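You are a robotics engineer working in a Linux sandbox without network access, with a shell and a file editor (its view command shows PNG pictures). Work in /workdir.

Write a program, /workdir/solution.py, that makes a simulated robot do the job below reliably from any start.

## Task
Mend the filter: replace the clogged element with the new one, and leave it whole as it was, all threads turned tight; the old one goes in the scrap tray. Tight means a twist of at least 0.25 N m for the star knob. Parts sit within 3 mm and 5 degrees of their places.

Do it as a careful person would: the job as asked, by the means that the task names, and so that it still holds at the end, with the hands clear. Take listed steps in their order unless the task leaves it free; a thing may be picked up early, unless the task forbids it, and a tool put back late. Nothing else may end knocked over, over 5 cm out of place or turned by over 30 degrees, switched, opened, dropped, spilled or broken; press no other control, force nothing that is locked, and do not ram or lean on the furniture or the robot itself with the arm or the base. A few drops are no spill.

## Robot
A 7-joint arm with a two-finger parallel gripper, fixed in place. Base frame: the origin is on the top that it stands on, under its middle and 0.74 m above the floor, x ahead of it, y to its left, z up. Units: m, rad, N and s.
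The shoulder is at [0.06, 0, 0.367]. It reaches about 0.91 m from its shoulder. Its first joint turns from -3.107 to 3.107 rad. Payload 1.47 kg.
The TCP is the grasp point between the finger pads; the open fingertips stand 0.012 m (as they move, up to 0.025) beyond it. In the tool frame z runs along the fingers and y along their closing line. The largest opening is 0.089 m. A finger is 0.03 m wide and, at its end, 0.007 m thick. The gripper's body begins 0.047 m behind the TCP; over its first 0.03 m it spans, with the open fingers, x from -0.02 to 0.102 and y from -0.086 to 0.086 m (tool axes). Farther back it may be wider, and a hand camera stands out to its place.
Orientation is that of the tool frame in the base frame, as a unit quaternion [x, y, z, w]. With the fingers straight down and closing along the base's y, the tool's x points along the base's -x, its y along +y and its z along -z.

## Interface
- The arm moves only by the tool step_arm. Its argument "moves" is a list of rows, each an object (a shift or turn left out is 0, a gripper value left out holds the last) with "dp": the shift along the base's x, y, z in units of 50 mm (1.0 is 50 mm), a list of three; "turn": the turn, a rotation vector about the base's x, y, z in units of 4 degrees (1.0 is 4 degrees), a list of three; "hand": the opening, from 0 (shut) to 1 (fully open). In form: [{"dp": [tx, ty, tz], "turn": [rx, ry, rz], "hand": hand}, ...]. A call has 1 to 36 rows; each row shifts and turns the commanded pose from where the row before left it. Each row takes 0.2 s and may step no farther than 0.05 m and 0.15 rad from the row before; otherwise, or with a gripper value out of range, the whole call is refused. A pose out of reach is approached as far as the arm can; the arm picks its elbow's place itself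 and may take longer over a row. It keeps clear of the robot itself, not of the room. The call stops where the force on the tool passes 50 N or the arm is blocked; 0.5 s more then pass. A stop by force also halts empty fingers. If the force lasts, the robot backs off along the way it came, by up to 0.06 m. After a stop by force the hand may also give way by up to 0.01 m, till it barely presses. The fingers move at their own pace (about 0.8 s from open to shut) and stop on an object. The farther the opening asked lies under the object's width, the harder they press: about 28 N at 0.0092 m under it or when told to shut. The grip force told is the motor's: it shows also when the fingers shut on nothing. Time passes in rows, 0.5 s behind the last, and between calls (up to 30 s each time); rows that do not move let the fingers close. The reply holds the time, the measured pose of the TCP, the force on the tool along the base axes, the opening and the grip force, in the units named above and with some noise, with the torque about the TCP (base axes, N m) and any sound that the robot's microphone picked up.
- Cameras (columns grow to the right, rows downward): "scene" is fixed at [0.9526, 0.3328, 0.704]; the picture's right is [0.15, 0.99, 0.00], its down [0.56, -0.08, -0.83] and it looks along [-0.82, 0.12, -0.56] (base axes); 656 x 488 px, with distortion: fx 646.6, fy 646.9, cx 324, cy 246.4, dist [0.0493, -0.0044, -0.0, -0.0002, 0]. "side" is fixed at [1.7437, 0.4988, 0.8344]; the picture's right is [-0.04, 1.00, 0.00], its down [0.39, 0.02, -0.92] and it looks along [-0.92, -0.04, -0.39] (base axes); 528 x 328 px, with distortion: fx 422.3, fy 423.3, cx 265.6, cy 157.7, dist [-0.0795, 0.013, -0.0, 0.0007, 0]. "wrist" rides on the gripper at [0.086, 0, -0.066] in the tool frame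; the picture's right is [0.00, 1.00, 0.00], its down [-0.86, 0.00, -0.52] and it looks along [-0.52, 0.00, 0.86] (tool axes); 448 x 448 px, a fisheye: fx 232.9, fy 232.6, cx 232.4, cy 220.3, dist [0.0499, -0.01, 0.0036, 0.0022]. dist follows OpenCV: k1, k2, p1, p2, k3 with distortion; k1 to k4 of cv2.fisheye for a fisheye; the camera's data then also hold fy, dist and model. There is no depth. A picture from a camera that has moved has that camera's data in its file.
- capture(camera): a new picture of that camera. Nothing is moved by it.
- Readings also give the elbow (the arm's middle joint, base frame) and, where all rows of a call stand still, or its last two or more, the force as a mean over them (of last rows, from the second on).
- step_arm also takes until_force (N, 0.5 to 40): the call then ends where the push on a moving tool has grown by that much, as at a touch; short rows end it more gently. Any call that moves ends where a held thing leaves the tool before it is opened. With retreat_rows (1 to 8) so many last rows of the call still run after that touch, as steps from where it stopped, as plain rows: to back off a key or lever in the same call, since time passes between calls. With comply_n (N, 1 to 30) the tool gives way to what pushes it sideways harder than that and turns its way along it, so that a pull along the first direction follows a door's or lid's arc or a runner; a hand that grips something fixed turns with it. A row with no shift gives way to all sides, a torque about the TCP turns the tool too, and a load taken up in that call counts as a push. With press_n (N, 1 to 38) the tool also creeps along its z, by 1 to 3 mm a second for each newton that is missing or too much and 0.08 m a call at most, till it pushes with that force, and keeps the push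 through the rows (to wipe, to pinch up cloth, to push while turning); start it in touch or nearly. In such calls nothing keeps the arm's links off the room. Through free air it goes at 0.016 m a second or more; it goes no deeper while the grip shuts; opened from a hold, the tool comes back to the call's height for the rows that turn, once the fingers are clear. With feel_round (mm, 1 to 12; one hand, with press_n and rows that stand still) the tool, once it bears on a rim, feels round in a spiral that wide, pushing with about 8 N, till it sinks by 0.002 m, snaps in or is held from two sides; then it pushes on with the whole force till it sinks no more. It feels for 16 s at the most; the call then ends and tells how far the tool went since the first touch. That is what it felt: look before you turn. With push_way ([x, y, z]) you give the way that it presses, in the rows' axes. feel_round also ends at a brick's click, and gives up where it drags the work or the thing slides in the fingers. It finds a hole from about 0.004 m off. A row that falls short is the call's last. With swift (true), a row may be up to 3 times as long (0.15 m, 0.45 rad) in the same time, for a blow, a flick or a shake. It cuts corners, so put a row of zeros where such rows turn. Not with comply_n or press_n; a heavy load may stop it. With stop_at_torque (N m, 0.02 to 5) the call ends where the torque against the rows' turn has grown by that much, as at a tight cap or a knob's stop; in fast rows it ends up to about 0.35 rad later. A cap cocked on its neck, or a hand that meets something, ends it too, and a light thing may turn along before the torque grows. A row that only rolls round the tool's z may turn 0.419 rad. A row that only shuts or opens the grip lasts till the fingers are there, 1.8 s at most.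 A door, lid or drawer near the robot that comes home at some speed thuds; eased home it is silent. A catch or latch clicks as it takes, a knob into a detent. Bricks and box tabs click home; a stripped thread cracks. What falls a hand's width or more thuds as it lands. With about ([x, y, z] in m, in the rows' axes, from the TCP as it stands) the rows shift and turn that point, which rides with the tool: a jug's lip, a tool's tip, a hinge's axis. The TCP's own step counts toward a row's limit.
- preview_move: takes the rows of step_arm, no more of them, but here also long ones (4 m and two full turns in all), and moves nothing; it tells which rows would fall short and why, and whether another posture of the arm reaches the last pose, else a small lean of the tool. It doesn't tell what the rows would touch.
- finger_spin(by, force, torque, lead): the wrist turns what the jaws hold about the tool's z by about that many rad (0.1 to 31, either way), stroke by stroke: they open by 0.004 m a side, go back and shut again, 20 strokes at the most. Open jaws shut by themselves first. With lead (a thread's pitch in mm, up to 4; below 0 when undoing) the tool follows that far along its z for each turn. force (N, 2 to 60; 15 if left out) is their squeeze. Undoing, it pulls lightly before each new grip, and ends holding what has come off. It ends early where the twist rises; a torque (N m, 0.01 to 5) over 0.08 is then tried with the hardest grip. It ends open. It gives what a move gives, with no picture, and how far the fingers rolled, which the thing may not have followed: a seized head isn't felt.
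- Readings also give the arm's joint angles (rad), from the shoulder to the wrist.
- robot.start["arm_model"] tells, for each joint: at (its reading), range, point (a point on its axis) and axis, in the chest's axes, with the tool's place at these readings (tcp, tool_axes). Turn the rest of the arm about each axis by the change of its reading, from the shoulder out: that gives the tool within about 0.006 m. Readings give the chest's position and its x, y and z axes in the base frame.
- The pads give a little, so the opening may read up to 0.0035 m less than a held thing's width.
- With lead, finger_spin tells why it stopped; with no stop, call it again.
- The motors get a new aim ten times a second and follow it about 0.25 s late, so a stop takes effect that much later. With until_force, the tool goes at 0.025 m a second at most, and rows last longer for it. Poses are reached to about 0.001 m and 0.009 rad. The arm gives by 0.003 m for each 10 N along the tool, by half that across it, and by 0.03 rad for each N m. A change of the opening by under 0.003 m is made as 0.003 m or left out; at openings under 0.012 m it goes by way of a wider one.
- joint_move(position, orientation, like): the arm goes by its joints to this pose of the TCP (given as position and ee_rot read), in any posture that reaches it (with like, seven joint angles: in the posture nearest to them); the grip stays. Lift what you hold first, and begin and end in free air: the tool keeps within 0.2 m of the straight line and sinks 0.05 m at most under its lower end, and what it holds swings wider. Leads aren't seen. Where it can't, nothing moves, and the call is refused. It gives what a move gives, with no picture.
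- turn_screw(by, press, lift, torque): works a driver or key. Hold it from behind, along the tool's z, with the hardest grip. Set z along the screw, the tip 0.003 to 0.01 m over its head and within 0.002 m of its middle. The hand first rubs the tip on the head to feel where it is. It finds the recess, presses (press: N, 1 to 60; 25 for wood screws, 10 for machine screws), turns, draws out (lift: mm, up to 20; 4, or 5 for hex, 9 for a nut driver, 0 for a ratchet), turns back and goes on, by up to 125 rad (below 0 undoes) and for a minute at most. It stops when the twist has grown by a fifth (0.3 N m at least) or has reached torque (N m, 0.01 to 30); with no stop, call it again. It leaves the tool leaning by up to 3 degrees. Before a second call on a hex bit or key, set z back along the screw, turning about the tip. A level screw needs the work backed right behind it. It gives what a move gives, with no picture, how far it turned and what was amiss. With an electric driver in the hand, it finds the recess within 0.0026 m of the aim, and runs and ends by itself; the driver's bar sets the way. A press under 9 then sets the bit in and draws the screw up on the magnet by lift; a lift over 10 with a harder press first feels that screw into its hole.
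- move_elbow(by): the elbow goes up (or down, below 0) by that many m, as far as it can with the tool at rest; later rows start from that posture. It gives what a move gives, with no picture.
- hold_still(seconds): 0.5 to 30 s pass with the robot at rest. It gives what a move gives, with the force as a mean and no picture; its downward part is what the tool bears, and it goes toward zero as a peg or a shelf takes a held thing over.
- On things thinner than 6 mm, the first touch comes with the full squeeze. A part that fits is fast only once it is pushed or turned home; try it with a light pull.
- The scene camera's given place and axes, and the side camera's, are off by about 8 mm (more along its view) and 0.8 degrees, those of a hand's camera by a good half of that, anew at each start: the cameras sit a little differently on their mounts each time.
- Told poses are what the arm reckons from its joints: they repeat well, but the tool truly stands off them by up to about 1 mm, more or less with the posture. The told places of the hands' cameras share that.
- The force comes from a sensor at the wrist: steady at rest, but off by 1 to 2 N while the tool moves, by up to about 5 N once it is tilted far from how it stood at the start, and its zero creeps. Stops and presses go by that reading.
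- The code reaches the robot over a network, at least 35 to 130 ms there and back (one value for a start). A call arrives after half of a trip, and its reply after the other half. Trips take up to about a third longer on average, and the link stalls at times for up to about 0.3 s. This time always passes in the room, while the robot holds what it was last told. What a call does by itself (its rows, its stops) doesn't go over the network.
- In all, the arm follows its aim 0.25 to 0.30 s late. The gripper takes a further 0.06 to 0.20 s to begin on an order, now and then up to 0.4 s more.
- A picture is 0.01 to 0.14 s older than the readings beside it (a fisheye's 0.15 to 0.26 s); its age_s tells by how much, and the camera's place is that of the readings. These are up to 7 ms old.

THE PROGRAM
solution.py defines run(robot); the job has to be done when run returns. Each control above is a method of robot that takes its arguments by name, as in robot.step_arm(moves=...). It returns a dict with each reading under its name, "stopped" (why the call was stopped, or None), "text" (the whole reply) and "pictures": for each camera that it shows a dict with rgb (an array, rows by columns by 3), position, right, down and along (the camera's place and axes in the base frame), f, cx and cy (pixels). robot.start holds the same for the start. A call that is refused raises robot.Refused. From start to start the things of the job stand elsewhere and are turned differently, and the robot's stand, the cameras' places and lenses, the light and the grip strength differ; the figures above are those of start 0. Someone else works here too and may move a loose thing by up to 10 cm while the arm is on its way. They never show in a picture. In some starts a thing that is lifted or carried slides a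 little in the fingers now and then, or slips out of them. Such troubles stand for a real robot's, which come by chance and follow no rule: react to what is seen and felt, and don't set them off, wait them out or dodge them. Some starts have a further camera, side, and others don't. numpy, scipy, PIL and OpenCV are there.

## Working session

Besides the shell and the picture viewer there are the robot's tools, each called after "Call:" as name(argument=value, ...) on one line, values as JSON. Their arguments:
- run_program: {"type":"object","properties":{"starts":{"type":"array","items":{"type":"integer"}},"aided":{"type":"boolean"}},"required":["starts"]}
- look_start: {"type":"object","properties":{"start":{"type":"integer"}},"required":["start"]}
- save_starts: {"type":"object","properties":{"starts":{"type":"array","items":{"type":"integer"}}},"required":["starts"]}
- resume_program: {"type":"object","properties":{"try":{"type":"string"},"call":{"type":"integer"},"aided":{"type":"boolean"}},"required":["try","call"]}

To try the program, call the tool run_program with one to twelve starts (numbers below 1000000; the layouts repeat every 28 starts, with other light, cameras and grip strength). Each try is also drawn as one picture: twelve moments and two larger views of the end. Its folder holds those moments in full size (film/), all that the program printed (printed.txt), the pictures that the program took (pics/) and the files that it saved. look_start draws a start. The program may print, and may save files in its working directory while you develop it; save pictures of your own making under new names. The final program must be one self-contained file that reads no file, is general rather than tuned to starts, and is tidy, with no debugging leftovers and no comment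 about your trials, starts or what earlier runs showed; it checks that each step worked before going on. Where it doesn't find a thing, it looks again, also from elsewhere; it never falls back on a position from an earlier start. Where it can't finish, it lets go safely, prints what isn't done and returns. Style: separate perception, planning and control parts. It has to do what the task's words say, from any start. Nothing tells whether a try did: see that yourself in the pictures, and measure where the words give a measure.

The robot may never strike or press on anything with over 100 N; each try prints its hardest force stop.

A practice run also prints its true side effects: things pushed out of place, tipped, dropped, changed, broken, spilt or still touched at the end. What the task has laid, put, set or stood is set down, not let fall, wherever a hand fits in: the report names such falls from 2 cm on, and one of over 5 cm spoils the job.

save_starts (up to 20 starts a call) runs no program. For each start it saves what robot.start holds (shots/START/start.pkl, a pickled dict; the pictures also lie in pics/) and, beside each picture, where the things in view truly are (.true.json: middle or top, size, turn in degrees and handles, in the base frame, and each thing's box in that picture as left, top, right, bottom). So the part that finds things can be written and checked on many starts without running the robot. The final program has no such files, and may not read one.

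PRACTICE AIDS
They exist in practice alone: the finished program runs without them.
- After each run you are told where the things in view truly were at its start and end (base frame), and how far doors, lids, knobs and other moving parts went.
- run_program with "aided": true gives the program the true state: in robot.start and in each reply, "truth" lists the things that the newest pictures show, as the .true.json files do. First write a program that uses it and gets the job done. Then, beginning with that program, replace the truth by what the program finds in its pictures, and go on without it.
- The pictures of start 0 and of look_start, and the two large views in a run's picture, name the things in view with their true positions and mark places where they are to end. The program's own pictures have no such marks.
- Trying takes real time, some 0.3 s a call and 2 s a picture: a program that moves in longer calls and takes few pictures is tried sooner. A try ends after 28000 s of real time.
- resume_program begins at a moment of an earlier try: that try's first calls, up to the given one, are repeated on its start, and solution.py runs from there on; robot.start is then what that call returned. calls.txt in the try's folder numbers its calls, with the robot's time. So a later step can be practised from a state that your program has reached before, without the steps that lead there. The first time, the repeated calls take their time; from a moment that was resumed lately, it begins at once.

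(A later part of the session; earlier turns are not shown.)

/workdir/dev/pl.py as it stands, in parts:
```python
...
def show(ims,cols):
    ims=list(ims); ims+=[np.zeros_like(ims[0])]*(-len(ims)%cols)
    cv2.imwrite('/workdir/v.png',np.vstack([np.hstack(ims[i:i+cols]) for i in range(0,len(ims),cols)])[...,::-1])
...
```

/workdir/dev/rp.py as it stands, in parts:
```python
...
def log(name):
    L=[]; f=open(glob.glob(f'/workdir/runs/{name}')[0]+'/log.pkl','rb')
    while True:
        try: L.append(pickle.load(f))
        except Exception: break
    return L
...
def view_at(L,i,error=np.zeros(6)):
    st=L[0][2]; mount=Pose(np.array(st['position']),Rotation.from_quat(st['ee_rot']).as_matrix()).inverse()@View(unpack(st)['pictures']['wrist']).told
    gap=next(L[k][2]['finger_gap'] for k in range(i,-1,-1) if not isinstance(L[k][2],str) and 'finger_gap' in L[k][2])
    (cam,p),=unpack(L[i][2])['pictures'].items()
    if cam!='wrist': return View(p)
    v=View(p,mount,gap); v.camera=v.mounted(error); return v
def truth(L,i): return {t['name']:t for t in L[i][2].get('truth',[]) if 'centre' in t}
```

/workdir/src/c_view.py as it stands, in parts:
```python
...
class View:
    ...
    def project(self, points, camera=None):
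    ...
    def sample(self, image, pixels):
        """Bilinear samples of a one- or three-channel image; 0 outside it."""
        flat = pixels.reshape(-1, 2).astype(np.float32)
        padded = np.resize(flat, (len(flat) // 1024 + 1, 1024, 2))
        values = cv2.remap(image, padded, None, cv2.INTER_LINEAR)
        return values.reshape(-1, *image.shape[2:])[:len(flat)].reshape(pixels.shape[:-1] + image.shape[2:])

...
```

```bash
cd /workdir && cat src/e_plan.py src/f_arm.py
```

```text
# ---------------------------------------------------------------------------
# Planning
# ---------------------------------------------------------------------------

SHOULDER = np.array([0.06, 0.0, 0.367])
ARM_LENGTH, WRIST_LENGTH, WRIST_OFFSET = 0.649, 0.247, 0.076
FULL_GAP = 0.0888
MAX_TWIST = np.radians(152)
LEANS = np.radians([0, 12, 24, 36])
SURVEY_HEIGHT = 0.36


def box_distance(points, low, high):
    beyond = np.maximum(np.asarray(low) - points, points - np.asarray(high))
    return np.linalg.norm(np.maximum(beyond, 0), axis=-1) + np.minimum(beyond.max(-1), 0)


def cylinder_distance(points, radius, height):
    flat = np.stack([np.hypot(points[..., 0], points[..., 1]), points[..., 2]], -1)
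    return box_distance(flat, (-radius, 0), (radius, height))


class Bench:
    """What is known of the things on the bench."""

    def __init__(self, axis, chart, leaflet):
        self.axis, self.chart, self.leaflet = axis, chart, leaflet
        self.tray = None
        self.parts = {}

    def fixed_distance(self, points):
        """The distance from each point to the filter's base and rod, the robot's stand and the leaflet."""
        local = points - self.axis
        distances = [cylinder_distance(local, BASE_RADIUS, 0.012), cylinder_distance(local, 0.04, BASE_HEIGHT),
                     cylinder_distance(local, 0.07, 0.04), cylinder_distance(local, 0.004, ROD_TOP),
                     box_distance(points, (-0.25, -0.19, 0), (0.17, 0.19, 0.105))]
        if self.leaflet is not None:
            local, (width, depth, height) = self.leaflet.to_inner(points), LEAFLET_SIZE
            face = local @ [0, -0.89, 0.455]
            distances.append(np.maximum(box_distance(local, (-width / 2, 0, 0), (width / 2, depth, height)), face))
        return np.min(distances, 0)

    def distance(self, points, ignore=()):
        """The distance from each point to the nearest thing."""
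        distances = [self.fixed_distance(points)]
        if self.tray is not None:
            half = TRAY_SIZE * [0.5, 0.5, 1]
            local = self.tray.to_inner(points)
            hollow = box_distance(local, -half * [1, 1, 0] + 0.004, half + [-0.004, -0.004, 1])
            distances.append(np.maximum(box_distance(local, -half * [1, 1, 0], half), -hollow))
        distances += [cylinder_distance(pose.to_inner(points), part.radius, part.height)
                      for part, pose in self.parts.items() if part not in ignore]
        return np.min(distances, 0)

    def hidden(self, points, eye):
        """Which points lie in or behind the fixed things, seen from the eye."""
        steps = np.linspace(0, 0.4, 40)[:, None, None] * unit(eye - points)
        return (self.fixed_distance(points + steps) < 0).any(0)

    def on_rod(self, pose):
        return np.linalg.norm((pose.p - self.axis)[:2]) < 0.008

    def seat_of(self, part):
        return at(self.axis, part.seat_z)

    def tray_places(self):
        return self.tray.to_outer(box((0, -0.03, 0.03), (0, -0.015, 0.015), (TRAY_FLOOR,)))

    def clearance(self, tool, gap, held=None, ignore=()):
        """The least distance to anything from the hand and from what it holds, given as (part, grip)."""
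        points = tool.to_outer(gripper_points(gap))
        wrist, back = tool.p - WRIST_LENGTH * tool.axis, unit(at(SHOULDER - tool.p, 0))
        points = np.vstack([points] + [wrist + step * back + (0.25 * step - 0.06) * UP for step in (0.08, 0.16, 0.24)])
        if held is not None:
            points = np.vstack([points, (tool @ held[1]).to_outer(held[0].hull())])
        return float(self.distance(points, ignore).min())


def tool_pose(place, yaw, lean=0.0):
    """The fingers point down, the camera stands towards `yaw`, and the fingertips lean that way."""
    return Pose(np.array(place, float), rot(yaw * UP) @ rot([0, -lean, 0]) @ np.diag([1.0, -1.0, -1.0]))


def azimuth(place):
    return float(np.arctan2(place[1], place[0] - SHOULDER[0]))


def stance(tool):
    """A tool pose as seen from the shoulder: azimuth, distance, height, wrist twist and lean."""
    yaw = np.arctan2(tool.R[0, 1], -tool.R[1, 1])
    return np.array([azimuth(tool.p), np.linalg.norm((tool.p - SHOULDER)[:2]), tool.p[2],
                     wrap(azimuth(tool.p) - yaw), np.arctan2(tool.axis @ heading(yaw), -tool.axis[2])])


def from_stance(values):
    angle, distance, height, twist, lean = values
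    return tool_pose(at(SHOULDER + distance * heading(angle), height), angle - twist, lean)


def spare_reach(tool):
    """How much farther the arm could stretch at that pose."""
    offset = tool.p - WRIST_LENGTH * tool.axis - SHOULDER
    along = offset @ tool.axis
    return ARM_LENGTH - np.hypot(along, np.linalg.norm(offset - along * tool.axis) - WRIST_OFFSET)


def within_reach(tool):
    """The pose, drawn towards the robot as far as the arm's length asks."""
    while spare_reach(tool) < 0.012:
        tool = tool.shifted(0.005 * unit(at(SHOULDER - tool.p, 0)))
    return tool


def line(start, end, step=0.045, turn=0.14):
    """The rows' poses on the straight way between two poses."""
    shift, rotation = end.p - start.p, rotvec(end.R @ start.R.T)
    count = int(max(1, np.ceil(np.linalg.norm(shift) / step), np.ceil(np.linalg.norm(rotation) / turn)))
    return [Pose(start.p + share * shift, rot(share * rotation) @ start.R) for share in np.arange(1, count + 1) / count]


def sweep(start, end):
    """The rows' poses on a way round the robot's stand that keeps the wrist within its range."""
    first, last = stance(start), stance(end)
    change = np.abs(last - first)
    count = int(np.ceil(max(np.hypot(change[0] * max(first[1], last[1]), np.hypot(change[1], change[2])) / 0.04,
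                            (change[0] + change[3] + change[4]) / 0.135, 1)))
    poses = [start] + [from_stance(first + share * (last - first)) for share in np.arange(1, count) / count] + [end]
    return [pose for a, b in zip(poses, poses[1:]) for pose in line(a, b)]


def route(bench, start, end, gap, held=None):
    """Rows' poses from start to end: up, across at the lowest height that clears everything, and down."""
    below = 0.03 if held is None else start.p[2] - (start @ held[1]).to_outer(held[0].hull())[:, 2].min()
    lowest, room = max(start.p[2], end.p[2]), 0.008
    if np.linalg.norm((end.p - start.p)[:2]) > 0.04:
        lowest, room = max(lowest, below + BOWL.height + 0.016), 0.018  # over anything that may have been moved
    for height in np.arange(lowest, max(lowest, 0.40) + 0.001, 0.015):
        up, over = (within_reach(Pose(at(pose.p, height), pose.R)) for pose in (start, end))
        across = sweep(up, over)
        if min(bench.clearance(pose, gap, held) for pose in across) > room:
            return line(start, up) * bool(height > start.p[2]) + across + line(over, end) * bool(height > end.p[2])
    raise Trouble("there is no clear way for the arm")


def opening_for(part):
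    return min(FULL_GAP, part.grip_width + 0.028)


def grip_pose(part, pose, yaw, lean):
    """The tool's pose for a grip on the part with that yaw and lean, clear of what the part rests on."""
    tool = tool_pose(pose.to_outer(part.pinch_z * UP), yaw, lean)
    tool = tool.shifted((part.pinch_z - part.grip_z) * tool.axis)
    tips = tool.to_outer(box((-0.015, 0.015), (0,), (fingertip_reach(part.grip_width),)))
    return tool.shifted(max(0.0, pose.to_outer(part.hull())[:, 2].min() + 0.003 - tips[:, 2].min()) * UP)


def pose_cost(bench, tool, part, lift=0.10):
    """How awkward it is to come down to that pose with open fingers; infinite where it can't be done."""
    _, _, _, twist, lean = stance(tool)
    if abs(twist) > MAX_TWIST or min(spare_reach(tool), spare_reach(tool.shifted(lift * UP))) < 0.012:
        return np.inf
    room = min(bench.clearance(tool.shifted(rise * UP), opening_for(part), ignore=[part]) for rise in (0, 0.03))
    if room < 0.002:
        return np.inf
    return 0.3 * abs(twist) + 4 * abs(lean) + 4 * (1 - min(room, 0.03) / 0.03) ** 2


def holding_upright(grip, place, yaw):
    """The tool's pose, with that yaw, in which a part held so stands upright with its foot at the place."""
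    R = tool_pose(place, yaw, np.arctan2(grip.axis[0], -grip.axis[2])).R
    return Pose(place - R @ grip.p, R)


def best_setting(bench, part, grip, places):
    """The cost and the tool's pose of the best way to stand a held part at one of the places."""
    tools = [holding_upright(grip, place, azimuth(place) + twist)
             for place in places for twist in np.arange(-4, 5) * np.pi / 6]
    return min(((pose_cost(bench, tool, part), tool) for tool in tools), key=lambda item: item[0])


def best_grip(bench, part, pose, goals=()):
    """The tool's pose for the best grip on a standing part that is to go to one of the goals."""
    yaws = pose.yaw + np.pi / 12 + np.arange(12) * np.pi / 6 if part.lobe_depth else azimuth(pose.p) + np.arange(24) * np.pi / 12
    best = (np.inf, None)
    for lean in LEANS:
        tools = [grip_pose(part, pose, yaw, lean) for yaw in yaws]
        onward = best_setting(bench, part, tools[0].inverse() @ pose, goals)[0] if len(goals) else 0.0
        best = min([best] + [(onward + pose_cost(bench, tool, part), tool) for tool in tools], key=lambda item: item[0])
    if best[1] is None:
        raise Trouble(f"the hand finds no room to take the {part.name}")
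    return best[1]


def free_spots(bench, part, near):
    """Places on bare bench for the part, best first: near that point, in easy reach and apart from everything."""
    places, room = bench.chart.points[::2, ::2].reshape(-1, 3), bench.chart.room[::2, ::2].reshape(-1)
    places, room = places[room > 0.03], room[room > 0.03]
    room = np.minimum(room, bench.distance(places + 0.01 * UP, ignore=[part]))
    distance = np.linalg.norm((places - SHOULDER)[:, :2], axis=1)
    costs = np.linalg.norm((places - near)[:, :2], axis=1) + 3 * np.maximum(0.095 - room, 0)
    costs += 2 * np.maximum(np.abs(distance - 0.5) - 0.09, 0)
    costs[(room < part.radius + 0.015) | (distance < 0.3) | (distance > 0.69)] = np.inf
    while np.isfinite(costs.min()):
        place = places[costs.argmin()]
        costs[np.linalg.norm(places - place, axis=1) < 0.05] = np.inf
        yield place


def outlook_places(bench, near):
    """Places high over the bench from which to look round: over that point first, then round it."""
    places = []
    for point in [near] + [near + 0.22 * heading(azimuth(near) + turn) for turn in np.radians([90, -90, 180, 0])] + [bench.axis]:
        distance = np.clip(np.linalg.norm((point - SHOULDER)[:2]), 0.3, 0.62)
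        place = from_stance([azimuth(point), distance, SURVEY_HEIGHT - 0.03, 0, 0]).p
        if all(np.linalg.norm(place - other) > 0.1 for other in places):
            places.append(place)
    return places


# ---------------------------------------------------------------------------
# Control
# ---------------------------------------------------------------------------

class Arm:
    """Moves the arm and takes pictures. `aim` is the commanded pose, `pose` the measured one."""

    def __init__(self, robot):
        self.robot = robot
        self._read(robot.start)
        self.aim = self.pose
        self.fixed_cameras = sorted(name for name in robot.start["pictures"] if name != "wrist")
        self.mount = self.pose.inverse() @ View(robot.start["pictures"]["wrist"]).told
        self.mount_error = np.zeros(6)

    def _read(self, reply):
        self.pose = Pose(np.array(reply["position"]), Rotation.from_quat(reply["ee_rot"]).as_matrix())
        self.gap, self.stopped = reply["finger_gap"], reply["stopped"]
        self.force, self.torque = np.array(reply["contact_force"]), np.array(reply["torque"])

    def wrist_view(self):
        view = View(self.robot.capture(camera="wrist")["pictures"]["wrist"], self.mount, self.gap)
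        view.camera = view.mounted(self.mount_error)
        return view

    def fixed_view(self, name):
        return View(self.robot.capture(camera=name)["pictures"][name])

    def look_round(self, place, direction=1):
        """Four views, a quarter turn apart, from that place close by."""
        self.move(tool_pose(place, azimuth(place) - direction * 0.75 * np.pi), still=2)
        views = [self.wrist_view()]
        for _ in range(3):
            self.roll(direction * np.pi / 2, still=2)
            views.append(self.wrist_view())
        return views

    def follow(self, poses, gap=None, still=0, **guards):
        """Runs through the poses, a row each. False if the arm was stopped or fell short."""
        poses = list(poses) + [poses[-1]] * still
        for first in range(0, len(poses), 36):
            path = [self.aim] + poses[first:first + 36]
            rows = [{"dp": ((b.p - a.p) / 0.05).tolist(), "turn": (np.degrees(rotvec(b.R @ a.R.T)).round(6) / 4).tolist()}
                    for a, b in zip(path, path[1:])]
            if gap is not None:
                rows[0]["hand"] = min(1.0, gap / FULL_GAP)
            self._read(self.robot.step_arm(moves=rows, **guards))
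            self.aim = path[-1]
            if self.stopped or np.linalg.norm(self.pose.p - self.aim.p) > 0.008:
                self.aim = self.pose
                return False
        return True

    def move(self, target, **options):
        return self.follow(line(self.aim, target), **options)

    def lift(self, height, **options):
        return self.move(within_reach(self.aim.shifted(height * UP)), **options)

    def trim(self):
        """At rest in free air: takes up part of what lies between the aim and the measured pose."""
        shift, turn = self.pose.p - self.aim.p, rotvec(self.pose.R @ self.aim.R.T)
        self.aim = Pose(self.aim.p + 0.35 * shift, rot(0.35 * turn) @ self.aim.R)

    def feel(self, place, force=3.0, step=0.005):
        """Shifts the TCP slowly to the place, `step` a row. True if something was touched on the way."""
        start = self.aim
        if self.follow(line(start, Pose(place, start.R), step), until_force=force):
            return False
        way = unit(place - start.p)
        self.aim = start.shifted(way * ((self.pose.p - start.p) @ way))
        return True

    def lower(self, place, force=3.0, gentle=0.008):
        """Feels its way down, most gently within `gentle` of the place.
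        Gives how far above the place it touched, or None if it touched nothing."""
        touched = self.aim.p[2] > place[2] + gentle + 0.001 and self.feel(place + gentle * UP, force)
        touched = touched or self.feel(place - gentle * UP, force, 0.001)
        return self.pose.p[2] - place[2] if touched else None

    def jump(self, target):
        """Goes to a pose in free air by the joints, and arrives with the elbow up."""
        like = [azimuth(target.p), 0.4, 0, 1.7, 0, 1.0, stance(target)[3]]
        self._read(self.robot.joint_move(position=target.p.tolist(), like=like,
                                         orientation=Rotation.from_matrix(target.R).as_quat().tolist()))
        if self.stopped:
            self.aim = self.pose
            raise Trouble(f"the arm was stopped: {self.stopped}")
        self.aim = target

    def set_gap(self, gap):
        self._read(self.robot.step_arm(moves=[{"hand": min(1.0, gap / FULL_GAP)}]))

    def roll(self, angle, rise=0.0, pace=0.4, **options):
        """Turns the hand about the vertical, anticlockwise from above, at `pace` rad a row."""
        count = int(np.ceil(abs(angle) / pace))
        shares = np.arange(1, count + 1) / count
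        return self.follow([Pose(self.aim.p + s * rise * UP, rot(s * angle * UP) @ self.aim.R) for s in shares], **options)

    def feel_for_hole(self):
        """Lets what is held feel round for its hole and sink in."""
        self._read(self.robot.step_arm(moves=[{}] * 3, press_n=8, feel_round=4, push_way=[0, 0, -1]))
        self.aim = self.pose

    def tighten(self, torque):
        """Turns what the jaws hold clockwise, and ends open. True if the twist rose to the torque."""
        self._read(self.robot.finger_spin(by=3.0, force=28, torque=torque, lead=PITCH * 1000))
        self.aim = self.pose
        return "torque asked" in (self.stopped or "")
```

```bash
cd /workdir && cat src/g_job.py
```

```text
class Lost(Exception):
    """A part is not where it was taken to be: it has slipped, or was moved."""


class Hand:
    """Takes parts, carries them and sets them down."""

    def __init__(self, arm, bench):
        self.arm, self.bench = arm, bench
        self.part = None  # what is held
        self.grip = None  # its pose in the tool frame

    def travel(self, target, gap=None):
        arm = self.arm
        held = None if self.part is None else (self.part, self.grip)
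        arrived = arm.follow(route(self.bench, arm.aim, target, gap or arm.gap, held), gap=gap, still=2)
        note("TRAVEL STOPPED", arm.stopped) if not arrived else None
        self.check_hold()
        if not arrived:
            raise Trouble(f"the arm did not get through: {arm.stopped or 'out of reach'}")
        arm.trim()

    def check_hold(self):
        if self.part is not None and self.arm.gap < self.part.grip_width - 0.005:
            self.arm.set_gap(0)
            if self.arm.gap < 0.004:
                self.bench.parts[self.part] = Pose(at(self.arm.pose.p, 0))
                note("SLIPPED", self.part.name, self.arm.pose.p)
                self.part = None
                raise Lost

    def close_on(self, part, pose):
        """Shuts the fingers on the part, which is taken to be at that pose."""
        arm = self.arm
        arm.set_gap(0)
        if abs(arm.gap - part.grip_width) > 0.005:
            note("MISSED", part.name, arm.gap)
            arm.set_gap(opening_for(part))
            raise Lost
        grip = arm.pose.inverse() @ pose
        self.part, self.grip = part, Pose(grip.p * [1, 0, 1], grip.R)
        self.bench.parts.pop(part, None)

    def let_go(self):
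        """Opens the fingers and draws them clear."""
        part, pose = self.part, self.arm.pose @ self.grip
        self.arm.set_gap(opening_for(part))
        self.part, self.bench.parts[part] = None, pose
        self.arm.lift(max(pose.p[2] + part.height + 0.045 - self.arm.aim.p[2], 0.02), still=2)

    def take_from_rod(self, part, goals=()):
        arm, pose = self.arm, self.bench.parts[part]
        tool = best_grip(self.bench, part, pose, goals)
        self.travel(Pose(at(tool.p, ROD_TOP + 0.05), tool.R), opening_for(part))
        if arm.feel(tool.p, 4):
            note("BUMPED", part.name, arm.pose.p - tool.p)
            raise Lost
        self.close_on(part, pose)
        self.draw_off_rod()

    def draw_off_rod(self):
        arm = self.arm
        stuck = arm.feel(arm.aim.p + (ROD_TOP + 0.015 - (arm.aim @ self.grip).p[2]) * UP, 12)
        self.check_hold()
        if stuck:
            raise Trouble(f"the {self.part.name} does not come off the rod")

    def take_from_bench(self, part, goals=()):
        """Takes a standing part, and looks at it afresh twice on the way down."""
        arm, bench = self.arm, self.bench
        for rise, half in ((0.10, 0.04), (0.045, 0.012)):
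            tool = best_grip(bench, part, bench.parts[part], goals)
            self.travel(tool.shifted(rise * UP), opening_for(part))
            pose = find_standing(part, [arm.wrist_view()], bench.parts[part].p, half, bench.hidden)
            note("look", part.name, None if pose is None else (pose.p - bench.parts[part].p) * 1e3, np.degrees(stance(tool)[3:]))
            if pose is None:
                raise Lost
            bench.parts[part] = pose
        _, _, _, twist, lean = stance(tool)
        tool = grip_pose(part, pose, azimuth(tool.p) - twist, lean)
        arm.move(tool.shifted(0.035 * UP))
        if arm.feel(tool.p, 4):
            note("BUMPED", part.name, arm.pose.p - tool.p)
            raise Lost
        self.close_on(part, pose)

    def stand_at(self, places, ground):
        """Stands the held part at one of the places. False, with the part still held, if it isn't bare ground."""
        arm, part = self.arm, self.part
        cost, tool = best_setting(self.bench, part, self.grip, places)
        if not np.isfinite(cost):
            return False
        self.travel(tool.shifted(0.10 * UP))
        if not shows_bare(arm.wrist_view(), (tool @ self.grip).p, part.radius + 0.015, ground, (part, self.grip)):
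            note("NOT BARE")
            return False
        arm.move(tool.shifted(0.035 * UP))
        self.check_hold()
        height = arm.lower(tool.p)
        note("stand", part.name, height, np.degrees(stance(tool)[3:]))
        self.check_hold()
        if height is None:
            return False
        self.grip = arm.pose.inverse() @ (tool @ self.grip)
        self.let_go()
        return True

    def park(self):
        """Stands the held part on bare bench."""
        spots = free_spots(self.bench, self.part, self.bench.axis)
        if not any(self.stand_at([spot], "wood") for spot in islice(spots, 25)):
            raise Trouble(f"there is no room to set the {self.part.name} down")

    def bring_over_rod(self, tool):
        """Brings the held part over the rod's tip, on its way to that tool pose."""
        above = tool.shifted((ROD_TOP + 0.018 - (tool @ self.grip).p[2]) * UP)
        self.travel(above)
        self.arm.move(above)
        self.check_hold()

    def put_on_rod(self):
        """Lowers the held part over the rod. True if it then sits on its seat."""
        arm, part, seat = self.arm, self.part, self.bench.seat_of(self.part)
        _, tool = best_setting(self.bench, part, self.grip, [seat])
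        self.bring_over_rod(tool)
        height = arm.lower(tool.p, 4)
        note("seat", part.name, height, (arm.pose.p - tool.p) * 1e3, np.degrees(stance(tool)[3:]))
        self.check_hold()
        for _ in range(2):
            if height is not None and height > 0.006:
                arm.feel_for_hole()
                note("FELT", (arm.pose.p - tool.p) * 1e3, arm.stopped)
                self.check_hold()
                arm.move(arm.aim.shifted(0.0015 * UP))
                height = arm.lower(at(arm.aim.p, tool.p[2]), 4)
                self.check_hold()
        if height is None or part.seat_z + height > ROD_TOP - 0.005:
            self.draw_off_rod()
            return False
        self.let_go()
        return self.sits_home(part)

    def sits_home(self, part):
        """Measures by touch, with a finger on either side of the rod, whether the part is down on its seat."""
        arm, gap, seat = self.arm, 0.015, self.bench.seat_of(part)
        top = seat + (part.height + fingertip_reach(gap)) * UP
        self.travel(tool_pose(at(seat, max(top[2] + 0.02, ROD_TOP + 0.045)), azimuth(seat)), gap)
        height = arm.lower(top, 3, 0.005)
        note("probe", part.name, None if height is None else height * 1e3)
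        arm.move(Pose(at(seat, max(top[2] + 0.02, ROD_TOP + 0.045)), arm.aim.R))
        self.bench.parts[part] = Pose(seat + (height or 0.0) * UP)
        if height is None:
            raise Lost
        return abs(height) < 0.002


class Screwing:
    """Turns the star knob off the rod and on again, in strokes of the wrist."""
    STROKE = np.radians(240)
    RISE = PITCH * STROKE / (2 * np.pi)
    MOST_STROKES = 18
    TORQUE = 0.6  # asked of the wrist; the knob is tight from 0.25 N m on

    def __init__(self, hand):
        self.hand, self.arm, self.bench = hand, hand.arm, hand.bench

    def thread_holds(self):
        """Pulls lightly at the knob. If the thread doesn't hold it, it ends lifted."""
        start = self.arm.aim
        holds = self.arm.feel(start.p + 0.008 * UP, 5, 0.002)
        self.hand.check_hold()
        if holds:
            self.arm.move(start)
        return holds

    def regrip(self, back=0.0, rise=0.0):
        self.arm.set_gap(0.05)
        if back:
            self.arm.roll(back, rise, still=1)
        self.arm.set_gap(0)
        self.hand.check_hold()

    def undo(self):
        """Ends with the knob in the hand, clear of the rod."""
        arm, hand, knob = self.arm, self.hand, self.bench.parts[KNOB]
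        yaw = azimuth(knob.p) - self.STROKE / 2
        tool = grip_pose(KNOB, knob, yaw + wrap(knob.yaw + np.pi / 12 - yaw, np.pi / 6), 0)
        hand.travel(tool.shifted(0.04 * UP), opening_for(KNOB))
        if arm.feel(tool.p, 4):
            raise Trouble("the fingers do not get round the star knob")
        hand.close_on(KNOB, knob)
        for stroke in range(self.MOST_STROKES):
            arm.roll(self.STROKE, self.RISE)
            if not self.thread_holds():
                note("undone", stroke + 1, arm.gap)
                return hand.draw_off_rod()
            self.regrip(-self.STROKE)
        raise Trouble("the star knob does not come off")

    def start_thread(self, tool):
        """Sets the held knob on the rod's tip and turns it till the thread holds it."""
        arm = self.arm
        for attempt in range(4):
            self.hand.bring_over_rod(tool)
            height = arm.lower(tool.p, 2.5, 0.012)
            note("knob down", None if height is None else height * 1e3)
            self.hand.check_hold()
            if height is None:
                break
            if attempt % 2:
                self.regrip()  # let go for a moment, a cocked knob settles straight
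            arm.roll(-self.STROKE, -self.RISE, stop_at_torque=0.15)
            if self.thread_holds():
                return True
            note("NOT CAUGHT")
        self.hand.draw_off_rod()
        return False

    def do_up(self):
        """Screws the held knob on tight. False, with the knob still held, if the thread doesn't take it."""
        arm, hand, axis = self.arm, self.hand, self.bench.axis
        tool = holding_upright(hand.grip, at(axis, ROD_TOP), azimuth(axis) + self.STROKE / 2)
        if tool.axis[2] > -0.999 or not self.start_thread(tool):
            return False
        for stroke in range(1, self.MOST_STROKES):
            level = tool.p[2] - min(stroke * self.RISE, ROD_TOP - KNOB.seat_z)
            self.regrip(self.STROKE, level - arm.aim.p[2])
            if not arm.roll(-self.STROKE, -self.RISE, stop_at_torque=0.15):
                break
        note("snug", stroke + 1, arm.stopped, (arm.pose @ hand.grip).p[2])
        tight = any(arm.tighten(self.TORQUE) for _ in range(3))
        note("tight", tight, arm.stopped)
        hand.let_go()
        if not tight or not hand.sits_home(KNOB):
            raise Trouble("the star knob does not get tight on the bowl")
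        return True


class Job:
    def __init__(self, robot):
        self.arm = Arm(robot)
        self.bench = self.hand = None
        self.to_do = [("unscrew the star knob", KNOB, self.set_aside),
                      ("take the bowl off", BOWL, self.set_aside),
                      ("take the brass cap off", CAP, self.set_aside),
                      ("put the clogged element in the scrap tray", OLD, self.scrap),
                      ("fit the new element", NEW, self.fit),
                      ("fit the brass cap", CAP, self.fit),
                      ("fit the bowl", BOWL, self.fit),
                      ("screw the star knob on tight", KNOB, self.screw_on)]

    def filter_guesses(self):
        """Places where the fixed cameras, and then the hand's on a tour, seem to show the filter."""
        for name in self.arm.fixed_cameras:
            yield from find_filter([self.arm.fixed_view(name)], least=0.45)
        for angle in np.radians([0, 45, 90, -45, -90]):
            self.arm.follow(sweep(self.arm.aim, from_stance([angle, 0.42, SURVEY_HEIGHT, 0, 0])), still=2)
            yield from find_filter([self.arm.wrist_view()])

    def survey(self):
        """Finds the filter, measures its axis and the camera's mounting, and maps the bench."""
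        arm = self.arm
        for place in self.filter_guesses():
            above = within_reach(tool_pose(at(place, SURVEY_HEIGHT), azimuth(place) - 0.75 * np.pi))
            arm.jump(above)
            high = arm.look_round(above.p)
            places = find_filter(high, place, 0.12, least=0.42)
            if not places:
                continue
            arm.mount_error, knob, share = calibrate(high + arm.look_round(at(places[0], 0.21), -1), places[0])
            if share > 0.5:
                break
            arm.mount_error = np.zeros(6)
            arm.lift(SURVEY_HEIGHT - 0.21)
        else:
            raise Trouble("the filter was not found")
        chart = BenchMap(high, knob.p)
        self.bench = bench = Bench(at(knob.p, 0), chart, chart.leaflet())
        self.hand = Hand(arm, bench)
        bench.parts = {part: Pose(bench.seat_of(part)) for part in (OLD, CAP, BOWL)} | {KNOB: knob}
        bench.tray = find_tray(high, knob.p, 0.5) or self.search_tray(knob.p)
        bench.parts[NEW] = find_standing(NEW, high, knob.p, 0.45, bench.hidden) or self.search(NEW, knob.p)
        note("survey", knob.p, share, bench.tray.p, bench.parts[NEW].p)

    def outlooks(self, near):
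        """Sets of views from above that point, and then from places round it."""
        for place in outlook_places(self.bench, near):
            self.hand.travel(tool_pose(place, azimuth(place) - 0.75 * np.pi), None if self.hand.part else FULL_GAP)
            yield place, self.arm.look_round(place)

    def search_tray(self, near):
        for place, views in self.outlooks(near):
            if tray := find_tray(views, place, 0.4):
                return tray
        raise Trouble("the scrap tray was not found")

    def search(self, part, near):
        for place, views in self.outlooks(near):
            pose = find_standing(part, views, place, 0.3, self.bench.hidden)
            note("SEARCH", part.name, pose and pose.p)
            if pose:
                return pose
            raise Trouble("dev stop")
        raise Trouble(f"the {part.name} was not found")

    def take(self, part, goals=()):
        if not self.bench.on_rod(self.bench.parts[part]):
            self.hand.take_from_bench(part, goals)
        elif part is KNOB:
            Screwing(self.hand).undo()
        else:
            self.hand.take_from_rod(part, goals)

    def set_aside(self, part):
        self.take(part)
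        self.hand.park()
        return True

    def scrap(self, part):
        self.take(part, self.bench.tray_places())
        if self.hand.stand_at(self.bench.tray_places(), "red"):
            return True
        self.hand.park()
        self.bench.tray = self.search_tray(self.bench.tray.p)
        return False

    def fit(self, part):
        self.take(part, [self.bench.seat_of(part)])
        return self.hand.put_on_rod()

    def screw_on(self, part):
        self.take(part, [at(self.bench.axis, ROD_TOP)])
        return Screwing(self.hand).do_up()

    def carry_out(self, part, step):
        """Tries a step till it has worked. Between tries the part is set down, or looked for."""
        for _ in range(8):
            try:
                if step(part):
                    return
                if self.hand.part:
                    self.hand.park()
            except Lost:
                self.bench.parts[part] = self.search(part, self.bench.parts[part].p)
        raise Trouble(f"the {part.name} could not be brought to its place")

    def do(self):
        self.survey()
        while self.to_do:
            self.carry_out(*self.to_do[0][1:])
            self.to_do.pop(0)
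        self.arm.lift(0.08)


def run(robot):
    job = Job(robot)
    try:
        job.do()
        print("The filter is mended.")
    except (Trouble, robot.Refused) as reason:
        note("GAVE UP", reason)
        print(f"Stopped, since {reason}. Not done: " + "; ".join(words for words, _, _ in job.to_do) + ".")
```

```bash
cd /workdir && for f in dev/build.py dev/logger.py dev/rp.py dev/calls.py dev/t9.py dev/slides.py dev/ax.py dev/sv.py dev/c3.py dev/pl.py dev/mont.py; do echo "#### $f"; cat $f; done; ls runs | tail -40
```

```text
#### dev/build.py
import glob,sys,re
src=''.join(open(f).read() for f in sorted(glob.glob('/workdir/src/[a-z]_*.py')))
if 'dev' in sys.argv: src+=open('/workdir/dev/logger.py').read()
else: src=re.sub(r'(?m)^ *note\(.*\n','',src)
compile(src,'solution.py','exec')
open('/workdir/solution.py','w').write(src); print(len(src.splitlines()),'lines')
#### dev/logger.py


import pickle as _pickle, traceback as _tb, os as _os, zlib as _zlib
_NOTES = []
_ROBOT = None
def _fmt(x):
    if isinstance(x, np.ndarray): return '[' + ' '.join('%.4f' % v if abs(x).max() < 1.0 else '%.2f' % v for v in x.ravel()) + ']'
    if isinstance(x, float): return '%.3f' % x
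    return str(x)[:110]
def note(*a):
    line = '%3d %5.1f ' % (_ROBOT.n, _ROBOT.time) + ' '.join(map(_fmt, a))
    if _ROBOT.replay: print(line)
    else: open('notes.txt', 'a').write(line + '\n')
def _pack(reply):
    reply = dict(reply)
    reply['pictures'] = {k: dict(v, rgb=cv2.imencode('.png', v['rgb'])[1]) for k, v in (reply.get('pictures') or {}).items()}
    return reply
class _Logged:
    replay = False
    def __init__(s, robot):
        s.r = robot; s.start = robot.start; s.Refused = robot.Refused; s.n = 0; s.time = robot.start['time']
        s.f = open('log.pkl', 'wb'); _pickle.dump(('start', {}, _pack(s.start)), s.f)
    def __getattr__(s, name):
        def call(**kw):
            try: reply = getattr(s.r, name)(**kw)
            except s.Refused as e:
                _pickle.dump((name, kw, str(e)), s.f); s.f.flush(); note('REFUSED', name, str(e)); raise
            s.n += 1; s.time = reply.get('time', s.time)
            _pickle.dump((name, kw, _pack(reply)), s.f); s.f.flush()
            return reply
        return call
_run = run
def run(robot):
    global _ROBOT
    _ROBOT = robot if getattr(robot, 'replay', False) is True else _Logged(robot)
    try: _run(_ROBOT)
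    except Exception:
        if _ROBOT.replay: raise
        note('EXC'); open('notes.txt', 'a').write(_tb.format_exc()); print(_tb.format_exc()[-500:])
#### dev/rp.py
# replay helpers: L=log('012_start1') ; replay(L)
import glob,pickle,json,time,sys
exec(''.join(open(f).read() for f in sorted(glob.glob('/workdir/src/[a-z]_*.py')))+open('/workdir/dev/logger.py').read())
exec(open('/workdir/dev/pl.py').read().split('STS=')[1].split('\n',1)[1])
np.set_printoptions(precision=2,suppress=True,linewidth=170)
def log(name):
    L=[]; f=open(glob.glob(f'/workdir/runs/{name}')[0]+'/log.pkl','rb')
    while True:
        try: L.append(pickle.load(f))
        except Exception: break
    return L
def unpack(r):
    r=dict(r); r['pictures']={k:dict(v,rgb=cv2.imdecode(v['rgb'],1)) for k,v in r['pictures'].items()}; return r
class End(BaseException): pass
class Fake:
    replay=True
    class Refused(Exception): pass
    def __init__(s,L,upto=None): s.L=L; s.start=unpack(L[0][2]); s.n=0; s.i=0; s.time=0.; s.upto=upto or len(L)-1
    def __getattr__(s,name):
        def call(**kw):
            s.i+=1
            if s.i>s.upto: raise End('end of log')
            n,k,r=s.L[s.i]
            if n!=name: raise End(f'diverged at {s.i}: {name} vs {n}')
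            if isinstance(r,str): raise s.Refused(r)
            s.n+=1; s.time=r.get('time',s.time); return unpack(r)
        return call
def job_at(L,upto=None,quiet=False):
    global _ROBOT
    _ROBOT=Fake(L,upto); j=Job(_ROBOT)
    try: j.do()
    except End as e: print(e)
    return j
def view_at(L,i,error=np.zeros(6)):
    st=L[0][2]; mount=Pose(np.array(st['position']),Rotation.from_quat(st['ee_rot']).as_matrix()).inverse()@View(unpack(st)['pictures']['wrist']).told
    gap=next(L[k][2]['finger_gap'] for k in range(i,-1,-1) if not isinstance(L[k][2],str) and 'finger_gap' in L[k][2])
    (cam,p),=unpack(L[i][2])['pictures'].items()
    if cam!='wrist': return View(p)
    v=View(p,mount,gap); v.camera=v.mounted(error); return v
def truth(L,i): return {t['name']:t for t in L[i][2].get('truth',[]) if 'centre' in t}
#### dev/calls.py
import sys,pickle,glob,numpy as np
f=open(glob.glob(f'/workdir/runs/{sys.argv[1]}')[0]+'/log.pkl','rb'); L=[]
while True:
    try: L.append(pickle.load(f))
    except Exception: break
a=int(sys.argv[2]); b=int(sys.argv[3]) if len(sys.argv)>3 else len(L)
if a<0: a+=len(L)
for i in range(a,min(b+1,len(L))):
    n,k,r=L[i]
    if isinstance(r,str): print(i,n,'REFUSED',r[:200]); continue
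    if n=='capture':
        print(i,'cap',k['camera'],*['| %s %s t%s'%(t['name'].split()[-1][:4],t['centre'],t['tilt']) for t in r.get('truth',[]) if 'centre' in t and len(sys.argv)>4 and any(w in t['name'] for w in sys.argv[4:])]); continue
    if 'position' not in r: print(i,n,r['text'][:150]); continue
    print(i,n[:4],len(k.get('moves',[])),{x:y for x,y in k.items() if x not in('moves','position','orientation','like')} or '',r['time'],r['position'],'q7 %.2f'%r['joint angles'][6],'F',r['contact_force'],'T',r['torque'][2],r['finger_gap'],r['grasp_force'],(r['stopped'] or '')[:45],*[l[:90] for l in r['text'].split('\n') if any(w in l for w in('sound','reach','heard','felt'))])
#### dev/t9.py
import sys
exec(open('/workdir/dev/rp.py').read())
L=log(sys.argv[1])
for i in range(int(sys.argv[2]),int(sys.argv[3])):
    n,k,r=L[i]; T=truth(L,i); t=[v for q,v in T.items() if sys.argv[4] in q]
    print(i,n[:4],r.get('position'),r.get('contact_force'),r.get('torque',[0]*3)[2],r.get('finger_gap'),r.get('joint angles',[0]*7)[2],(t[0]['centre'],t[0]['yaw'],t[0]['tilt'],t[0]['foot_top_z']) if t else None, (r.get('stopped') or '')[:20])
#### dev/slides.py
# true in-hand changes and moves of loose things: slides.py RUNGLOB...
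import sys,os
exec(open('/workdir/dev/rp.py').read())
for d in sorted(sum((glob.glob('/workdir/runs/'+p) for p in sys.argv[1:]),[])):
    L=log(os.path.basename(d)); prev={}; out=[]; last={}
    for i,(n,k,r) in enumerate(L):
        if isinstance(r,str) or 'position' not in r: continue
        tool=Pose(np.array(r['position']),Rotation.from_quat(r['ee_rot']).as_matrix()); cur={}
        for name,t in truth(L,i).items():
            c=np.array(t['centre']); rel=tool.to_inner(c); nm=name.split()[-1][:4]+name[0]
            held=r['grasp_force']>5 and r['finger_gap']>0.01 and np.hypot(*rel[:2])<0.03 and -0.01<rel[2]<0.05 and abs(r['finger_gap']-t['size'][0]*(0.52 if 'cap' in name else 1))<0.005
            if held:
                cur[name]=(rel,t['tilt'])
                if name in prev:
                    dd=rel-prev[name][0]
                    if np.abs(dd).max()>0.0019 or abs(t['tilt']-prev[name][1])>1: out.append(f"{i}:{nm} slid {(dd*1e3).round(1)} tilt {t['tilt']} z{c[2]:.2f}")
            elif name in last and (np.linalg.norm(c-last[name])>0.008) and not last.get(name+'h'): out.append(f"{i}:{nm} MOVED {((c-last[name])*1e3).round()} tilt {t['tilt']} tcp-dist {np.linalg.norm(tool.p-last[name]):.2f}")
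            elif name in prev and r['finger_gap']<0.01: out.append(f"{i}:{nm} FELL from {last[name]*1e3} to {c*1e3} tilt {t['tilt']} tcp {(tool.p*1e3).round()}")
            last[name]=c; last[name+'h']=held
        prev=cur
    print(os.path.basename(d),' | '.join(out))
#### dev/ax.py
import sys,os,re
exec(open('/workdir/dev/rp.py').read())
for d in sorted(sum((glob.glob('/workdir/runs/'+p) for p in sys.argv[1:]),[])):
    L=log(os.path.basename(d)); N=open(d+'/notes.txt').read()
    cam=np.array([float(x) for x in re.search(r'survey \[(\S+) (\S+)',N).groups()]); n0=int(N.split()[0]); n1=int(re.search(r'(\d+) +\S+ undone',N).group(1))
    def solve(a,b,give):
        A=[];B=[]
        for i in range(a,b):
            n,k,r=L[i]
            if n=='step_arm' and r['grasp_force']>15 and abs(r['finger_gap']-.039)<.002 and 'until_force' not in k and r['position'][2]<0.185:
                y=Rotation.from_quat(r['ee_rot']).as_matrix()[:2,1]; A.append(y); B.append(y@(np.array(r['position'][:2])+give*np.array(r['contact_force'][:2])))
        x,*_=np.linalg.lstsq(np.array(A),np.array(B),rcond=None); return x,np.std(np.array(A)@x-B)
    tr=np.array(truth(L,n0-1)['star knob']['centre'][:2]); out=[d[-3:],'true-cam',(tr-cam)*1e3]
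    x,s=solve(n0,n1-3,0); out+=['undo',(x-cam)*1e3,'%.2f'%(s*1e3)]
    x,s=solve(n0,n1-3,0.0001); out+=[(x-cam)*1e3,'%.2f'%(s*1e3)]
    m=re.search(r'(\d+) +\S+ knob down',N)
    if m:
        a=int(m.group(1)); x,s=solve(a+2,len(L)-8,0.0001); out+=['doup',(x-cam)*1e3,'before',(np.array(L[a-1][2]['position'][:2])-cam)*1e3,'after',(np.array(L[a][2]['position'][:2])-cam)*1e3,L[a][2]['contact_force']]
    print(*out)
#### dev/sv.py
# survey data cache: S=[dict(name,T,scene(View pics),high,low,error,knob)]
exec(open('/workdir/dev/rp.py').read())
import os
def surveys(pats=('019_*','02[01]_*','012_*')):
    for d in sorted(sum((glob.glob('/workdir/runs/'+p) for p in pats),[])):
        name=os.path.basename(d); L=log(name)[:22]
        if len(L)<20: continue
        T={}
        for i in range(len(L)): T.update(truth(L,i))
        caps=[i for i in range(len(L)) if L[i][0]=='capture']
        W=[i for i in caps if L[i][1]['camera']=='wrist'][:8]; Sc=[i for i in caps if L[i][1]['camera']=='scene']
        f=f'/tmp/cal_{name}.pkl'
        if not os.path.exists(f):
            V=[view_at(L,i) for i in W]; pl=find_filter([view_at(L,Sc[0])])[0]; pl=find_filter(V[:4],pl,0.1)[0]
            e,k,sh=calibrate(V,pl); pickle.dump((e,k.p,k.R,sh),open(f,'wb'))
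        e,p,R,sh=pickle.load(open(f,'rb'))
        V=[view_at(L,i,e) for i in W]
        yield dict(name=name,T=T,scene0=view_at(L,Sc[0]),scene=view_at(L,Sc[1]),high=V[:4],low=V[4:],error=e,knob=Pose(p,R),share=sh)
#### dev/c3.py
exec(open('/workdir/dev/sv.py').read())
def fs(views,centre=(0,0),half=.9):
    global best_places
    old=best_places; out=[]
    def bp(*a,**k): r=old(*a,**k); out.extend(r); return r
    best_places=bp; find_filter(views,centre,half); best_places=old
    return ['%.2f%s'%(sc,'*' if np.linalg.norm((p-k.p)[:2])<0.045 else '') for sc,p in out]
for s in surveys():
    T=s['T']; k=s['knob']; V=s['high']
    t0=time.time(); chart=BenchMap(V,k.p); lf=chart.leaflet(); t1=time.time()
    b=Bench(at(k.p,0),chart,lf); tr=find_tray(V,k.p,0.5); t2=time.time()
    tl=T.get('coolant filter leaflet')
    le=None if lf is None else (((lf.to_outer([0,0.193/2,0])-tl['centre'])[:2]*1e3).round(), round(float(wrap(np.degrees(lf.yaw)-tl['yaw'],180))))
    print(s['name'][9:],'leaf',*le,'tray',None if tr is None else (((tr.p-T['scrap tray']['centre'])[:2]*1e3).round()),round(float(wrap(np.degrees(tr.yaw)-T['scrap tray']['yaw'],180))),*fs([s['scene0']]),'|',*fs(V,k.p,.45))
#### dev/pl.py
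import glob,pickle,json,time
exec(''.join(open(f).read() for f in sorted(glob.glob('/workdir/src/[a-e]_*.py'))))
np.set_printoptions(precision=2,suppress=True,linewidth=170)
def load(st):
    D=pickle.load(open(f'/workdir/runs/010_start{st}/log.pkl','rb'))
    V=[View(l['pic'],Pose(l['p'],l['R']),l['gap']) if l['cam']=='wrist' else View(l['pic']) for l in D['log']]
    T={t['name']:t for l in D['log'] for t in l['truth']}
    return D,V,T
STS=[4,6,11,13,15,16,22,24,36,42]
def overlay(view,items,size=400,pad=12):
    allp=np.vstack([view.project(pose.to_outer(model_edges(part,pose,view,cov)[0])) for part,pose,cov in items])
    c=(allp.min(0)+allp.max(0))/2; w=(allp.max(0)-allp.min(0)).max()+2*pad; s=size/w
    M=np.array([[s,0,size/2-s*c[0]],[0,s,size/2-s*c[1]]])
    im=cv2.warpAffine((view.rgb*(0.7+0.3*view.valid[...,None])).astype(np.uint8),M,(size,size),flags=cv2.INTER_CUBIC)
    for p in allp: cv2.circle(im,tuple(np.round((M@[*p,1])*8).astype(int)),8,(0,255,0),-1,cv2.LINE_AA,3)
    return im
def show(ims,cols):
    ims=list(ims); ims+=[np.zeros_like(ims[0])]*(-len(ims)%cols)
    cv2.imwrite('/workdir/v.png',np.vstack([np.hstack(ims[i:i+cols]) for i in range(0,len(ims),cols)])[...,::-1])
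def overlay(view,items,size=400,pad=8,reach=1.5):
    allp=np.vstack([view.project(pose.to_outer(model_edges(part,pose,view,cov)[0])) for part,pose,cov in items])
    c=(allp.min(0)+allp.max(0))/2; w=(allp.max(0)-allp.min(0)).max()+2*pad; s=size/w
    M=np.array([[s,0,size/2-s*c[0]],[0,s,size/2-s*c[1]]])
    im=cv2.warpAffine((view.rgb*(0.7+0.3*view.valid[...,None])).astype(np.uint8),M,(size,size),flags=cv2.INTER_CUBIC)
    def dot(p,col): cv2.circle(im,tuple(np.round((M@[*p,1])*8).astype(int)),8,col,-1,cv2.LINE_AA,3)
    for p in allp: dot(p,(255,0,0))
    for part,pose,cov in items:
        for p in match_edges(part,pose,view,reach,cov)[1]: dot(p,(0,255,0))
    return im
#### dev/mont.py
import sys,glob
from PIL import Image, ImageDraw
# mont.py rundir cols size names...
d,cols,size=sys.argv[1],int(sys.argv[2]),int(sys.argv[3]); names=sys.argv[4:]
d=glob.glob(f'/workdir/runs/{d}*')[0]
fs=[sorted(glob.glob(f'{d}/pics/{n}*.png'))[-1] for n in names] if names else sorted(glob.glob(f'{d}/pics/*wrist.png'))
W=Image.new('RGB',(size*cols,size*((len(fs)+cols-1)//cols)))
for i,f in enumerate(fs):
    im=Image.open(f).convert('RGB'); im.thumbnail((size,size)) if im.width>size else None
    if im.width<size: im=im.resize((size,size*im.height//im.width),Image.LANCZOS)
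    ImageDraw.Draw(im).text((3,3),f.split('/')[-1][:3],fill=(255,255,0)); W.paste(im,(size*(i%cols),size*(i//cols)))
W.save('/workdir/v.png')
019_start62
019_start63
019_start64
019_start65
019_start66
019_start67
020_start68
020_start69
020_start70
020_start71
020_start72
020_start73
020_start74
020_start75
021_start76
021_start77
021_start78
021_start79
021_start80
021_start81
021_start82
021_start83
022_start106
022_start88
022_start91
022_start92
023_start112
023_start113
023_start114
023_start115
023_start116
023_start117
023_start118
023_start119
023_start120
023_start121
023_start122
023_start123
024_start113
025_start113
```

```bash
cd /workdir && python3 dev/build.py; cat > dev/t10.py <<'E'
exec(open('/workdir/dev/rp.py').read())
ims=[]
for name in ['023_start112','023_start115','023_start117','023_start121']:
    L=log(name); caps=[i for i in range(len(L)) if L[i][0]=='capture' and L[i][1]['camera']=='wrist']
    for key in ('new','clog'):
        best=[]
        for i in caps:
            v=view_at(L,i); T=truth(L,i); t=[q for k,q in T.items() if key in k]
            if not t: continue
            c=np.array(t[0]['centre']); px=v.project(c); d=v.camera.p-c
            if np.hypot(*(px-v.centre))<190 and v.sample(v.valid,px[None])[0]>0.9 and c[2]<0.05: best.append((np.hypot(*d[:2])/np.linalg.norm(d)**2,i,px))
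        if not best: ims+= [np.zeros((220,220,3),np.uint8)]*2; continue
        _,i,px=max(best,key=lambda b:b[0]); v=view_at(L,i); s=2.2
        M=np.array([[s,0,110-s*px[0]],[0,s,110-s*px[1]]])
        ims.append(cv2.warpAffine(v.rgb.astype(np.uint8),M,(220,220),flags=cv2.INTER_CUBIC))
        ims.append(cv2.warpAffine((np.dstack([v.cues['wood'],v.cues['grey'],v.cues['dark']])*255).astype(np.uint8),M,(220,220)))
show(ims,4)
print(list(T.keys())); print(T)
E
python3 dev/t10.py | cut -c1-1500
```

```text
1283 lines
['new element', 'filter bowl', 'star knob', 'clogged element', 'scrap tray']
{'new element': {'name': 'new element', 'centre': [0.23, -0.6, 0.08], 'size': [0.044, 0.044, 0.08], 'yaw': -46.0, 'tilt': 0, 'foot_top_z': [0.04, 0.12]}, 'filter bowl': {'name': 'filter bowl', 'centre': [0.23, -0.601, 0.092], 'size': [0.058, 0.058, 0.104], 'yaw': -90.0, 'tilt': 0, 'foot_top_z': [0.04, 0.144]}, 'star knob': {'name': 'star knob', 'centre': [0.06, -0.572, 0.012], 'size': [0.04, 0.04, 0.024], 'yaw': 15.0, 'tilt': 0, 'foot_top_z': [0.0, 0.025]}, 'clogged element': {'name': 'clogged element', 'centre': [0.249, -0.385, 0.044], 'size': [0.044, 0.044, 0.08], 'yaw': -79.0, 'tilt': 0, 'foot_top_z': [0.004, 0.084]}, 'scrap tray': {'name': 'scrap tray', 'centre': [0.25, -0.38, 0.018], 'size': [0.16, 0.13, 0.035], 'yaw': -90.0, 'tilt': 0, 'foot_top_z': [0.0, 0.035]}}
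```

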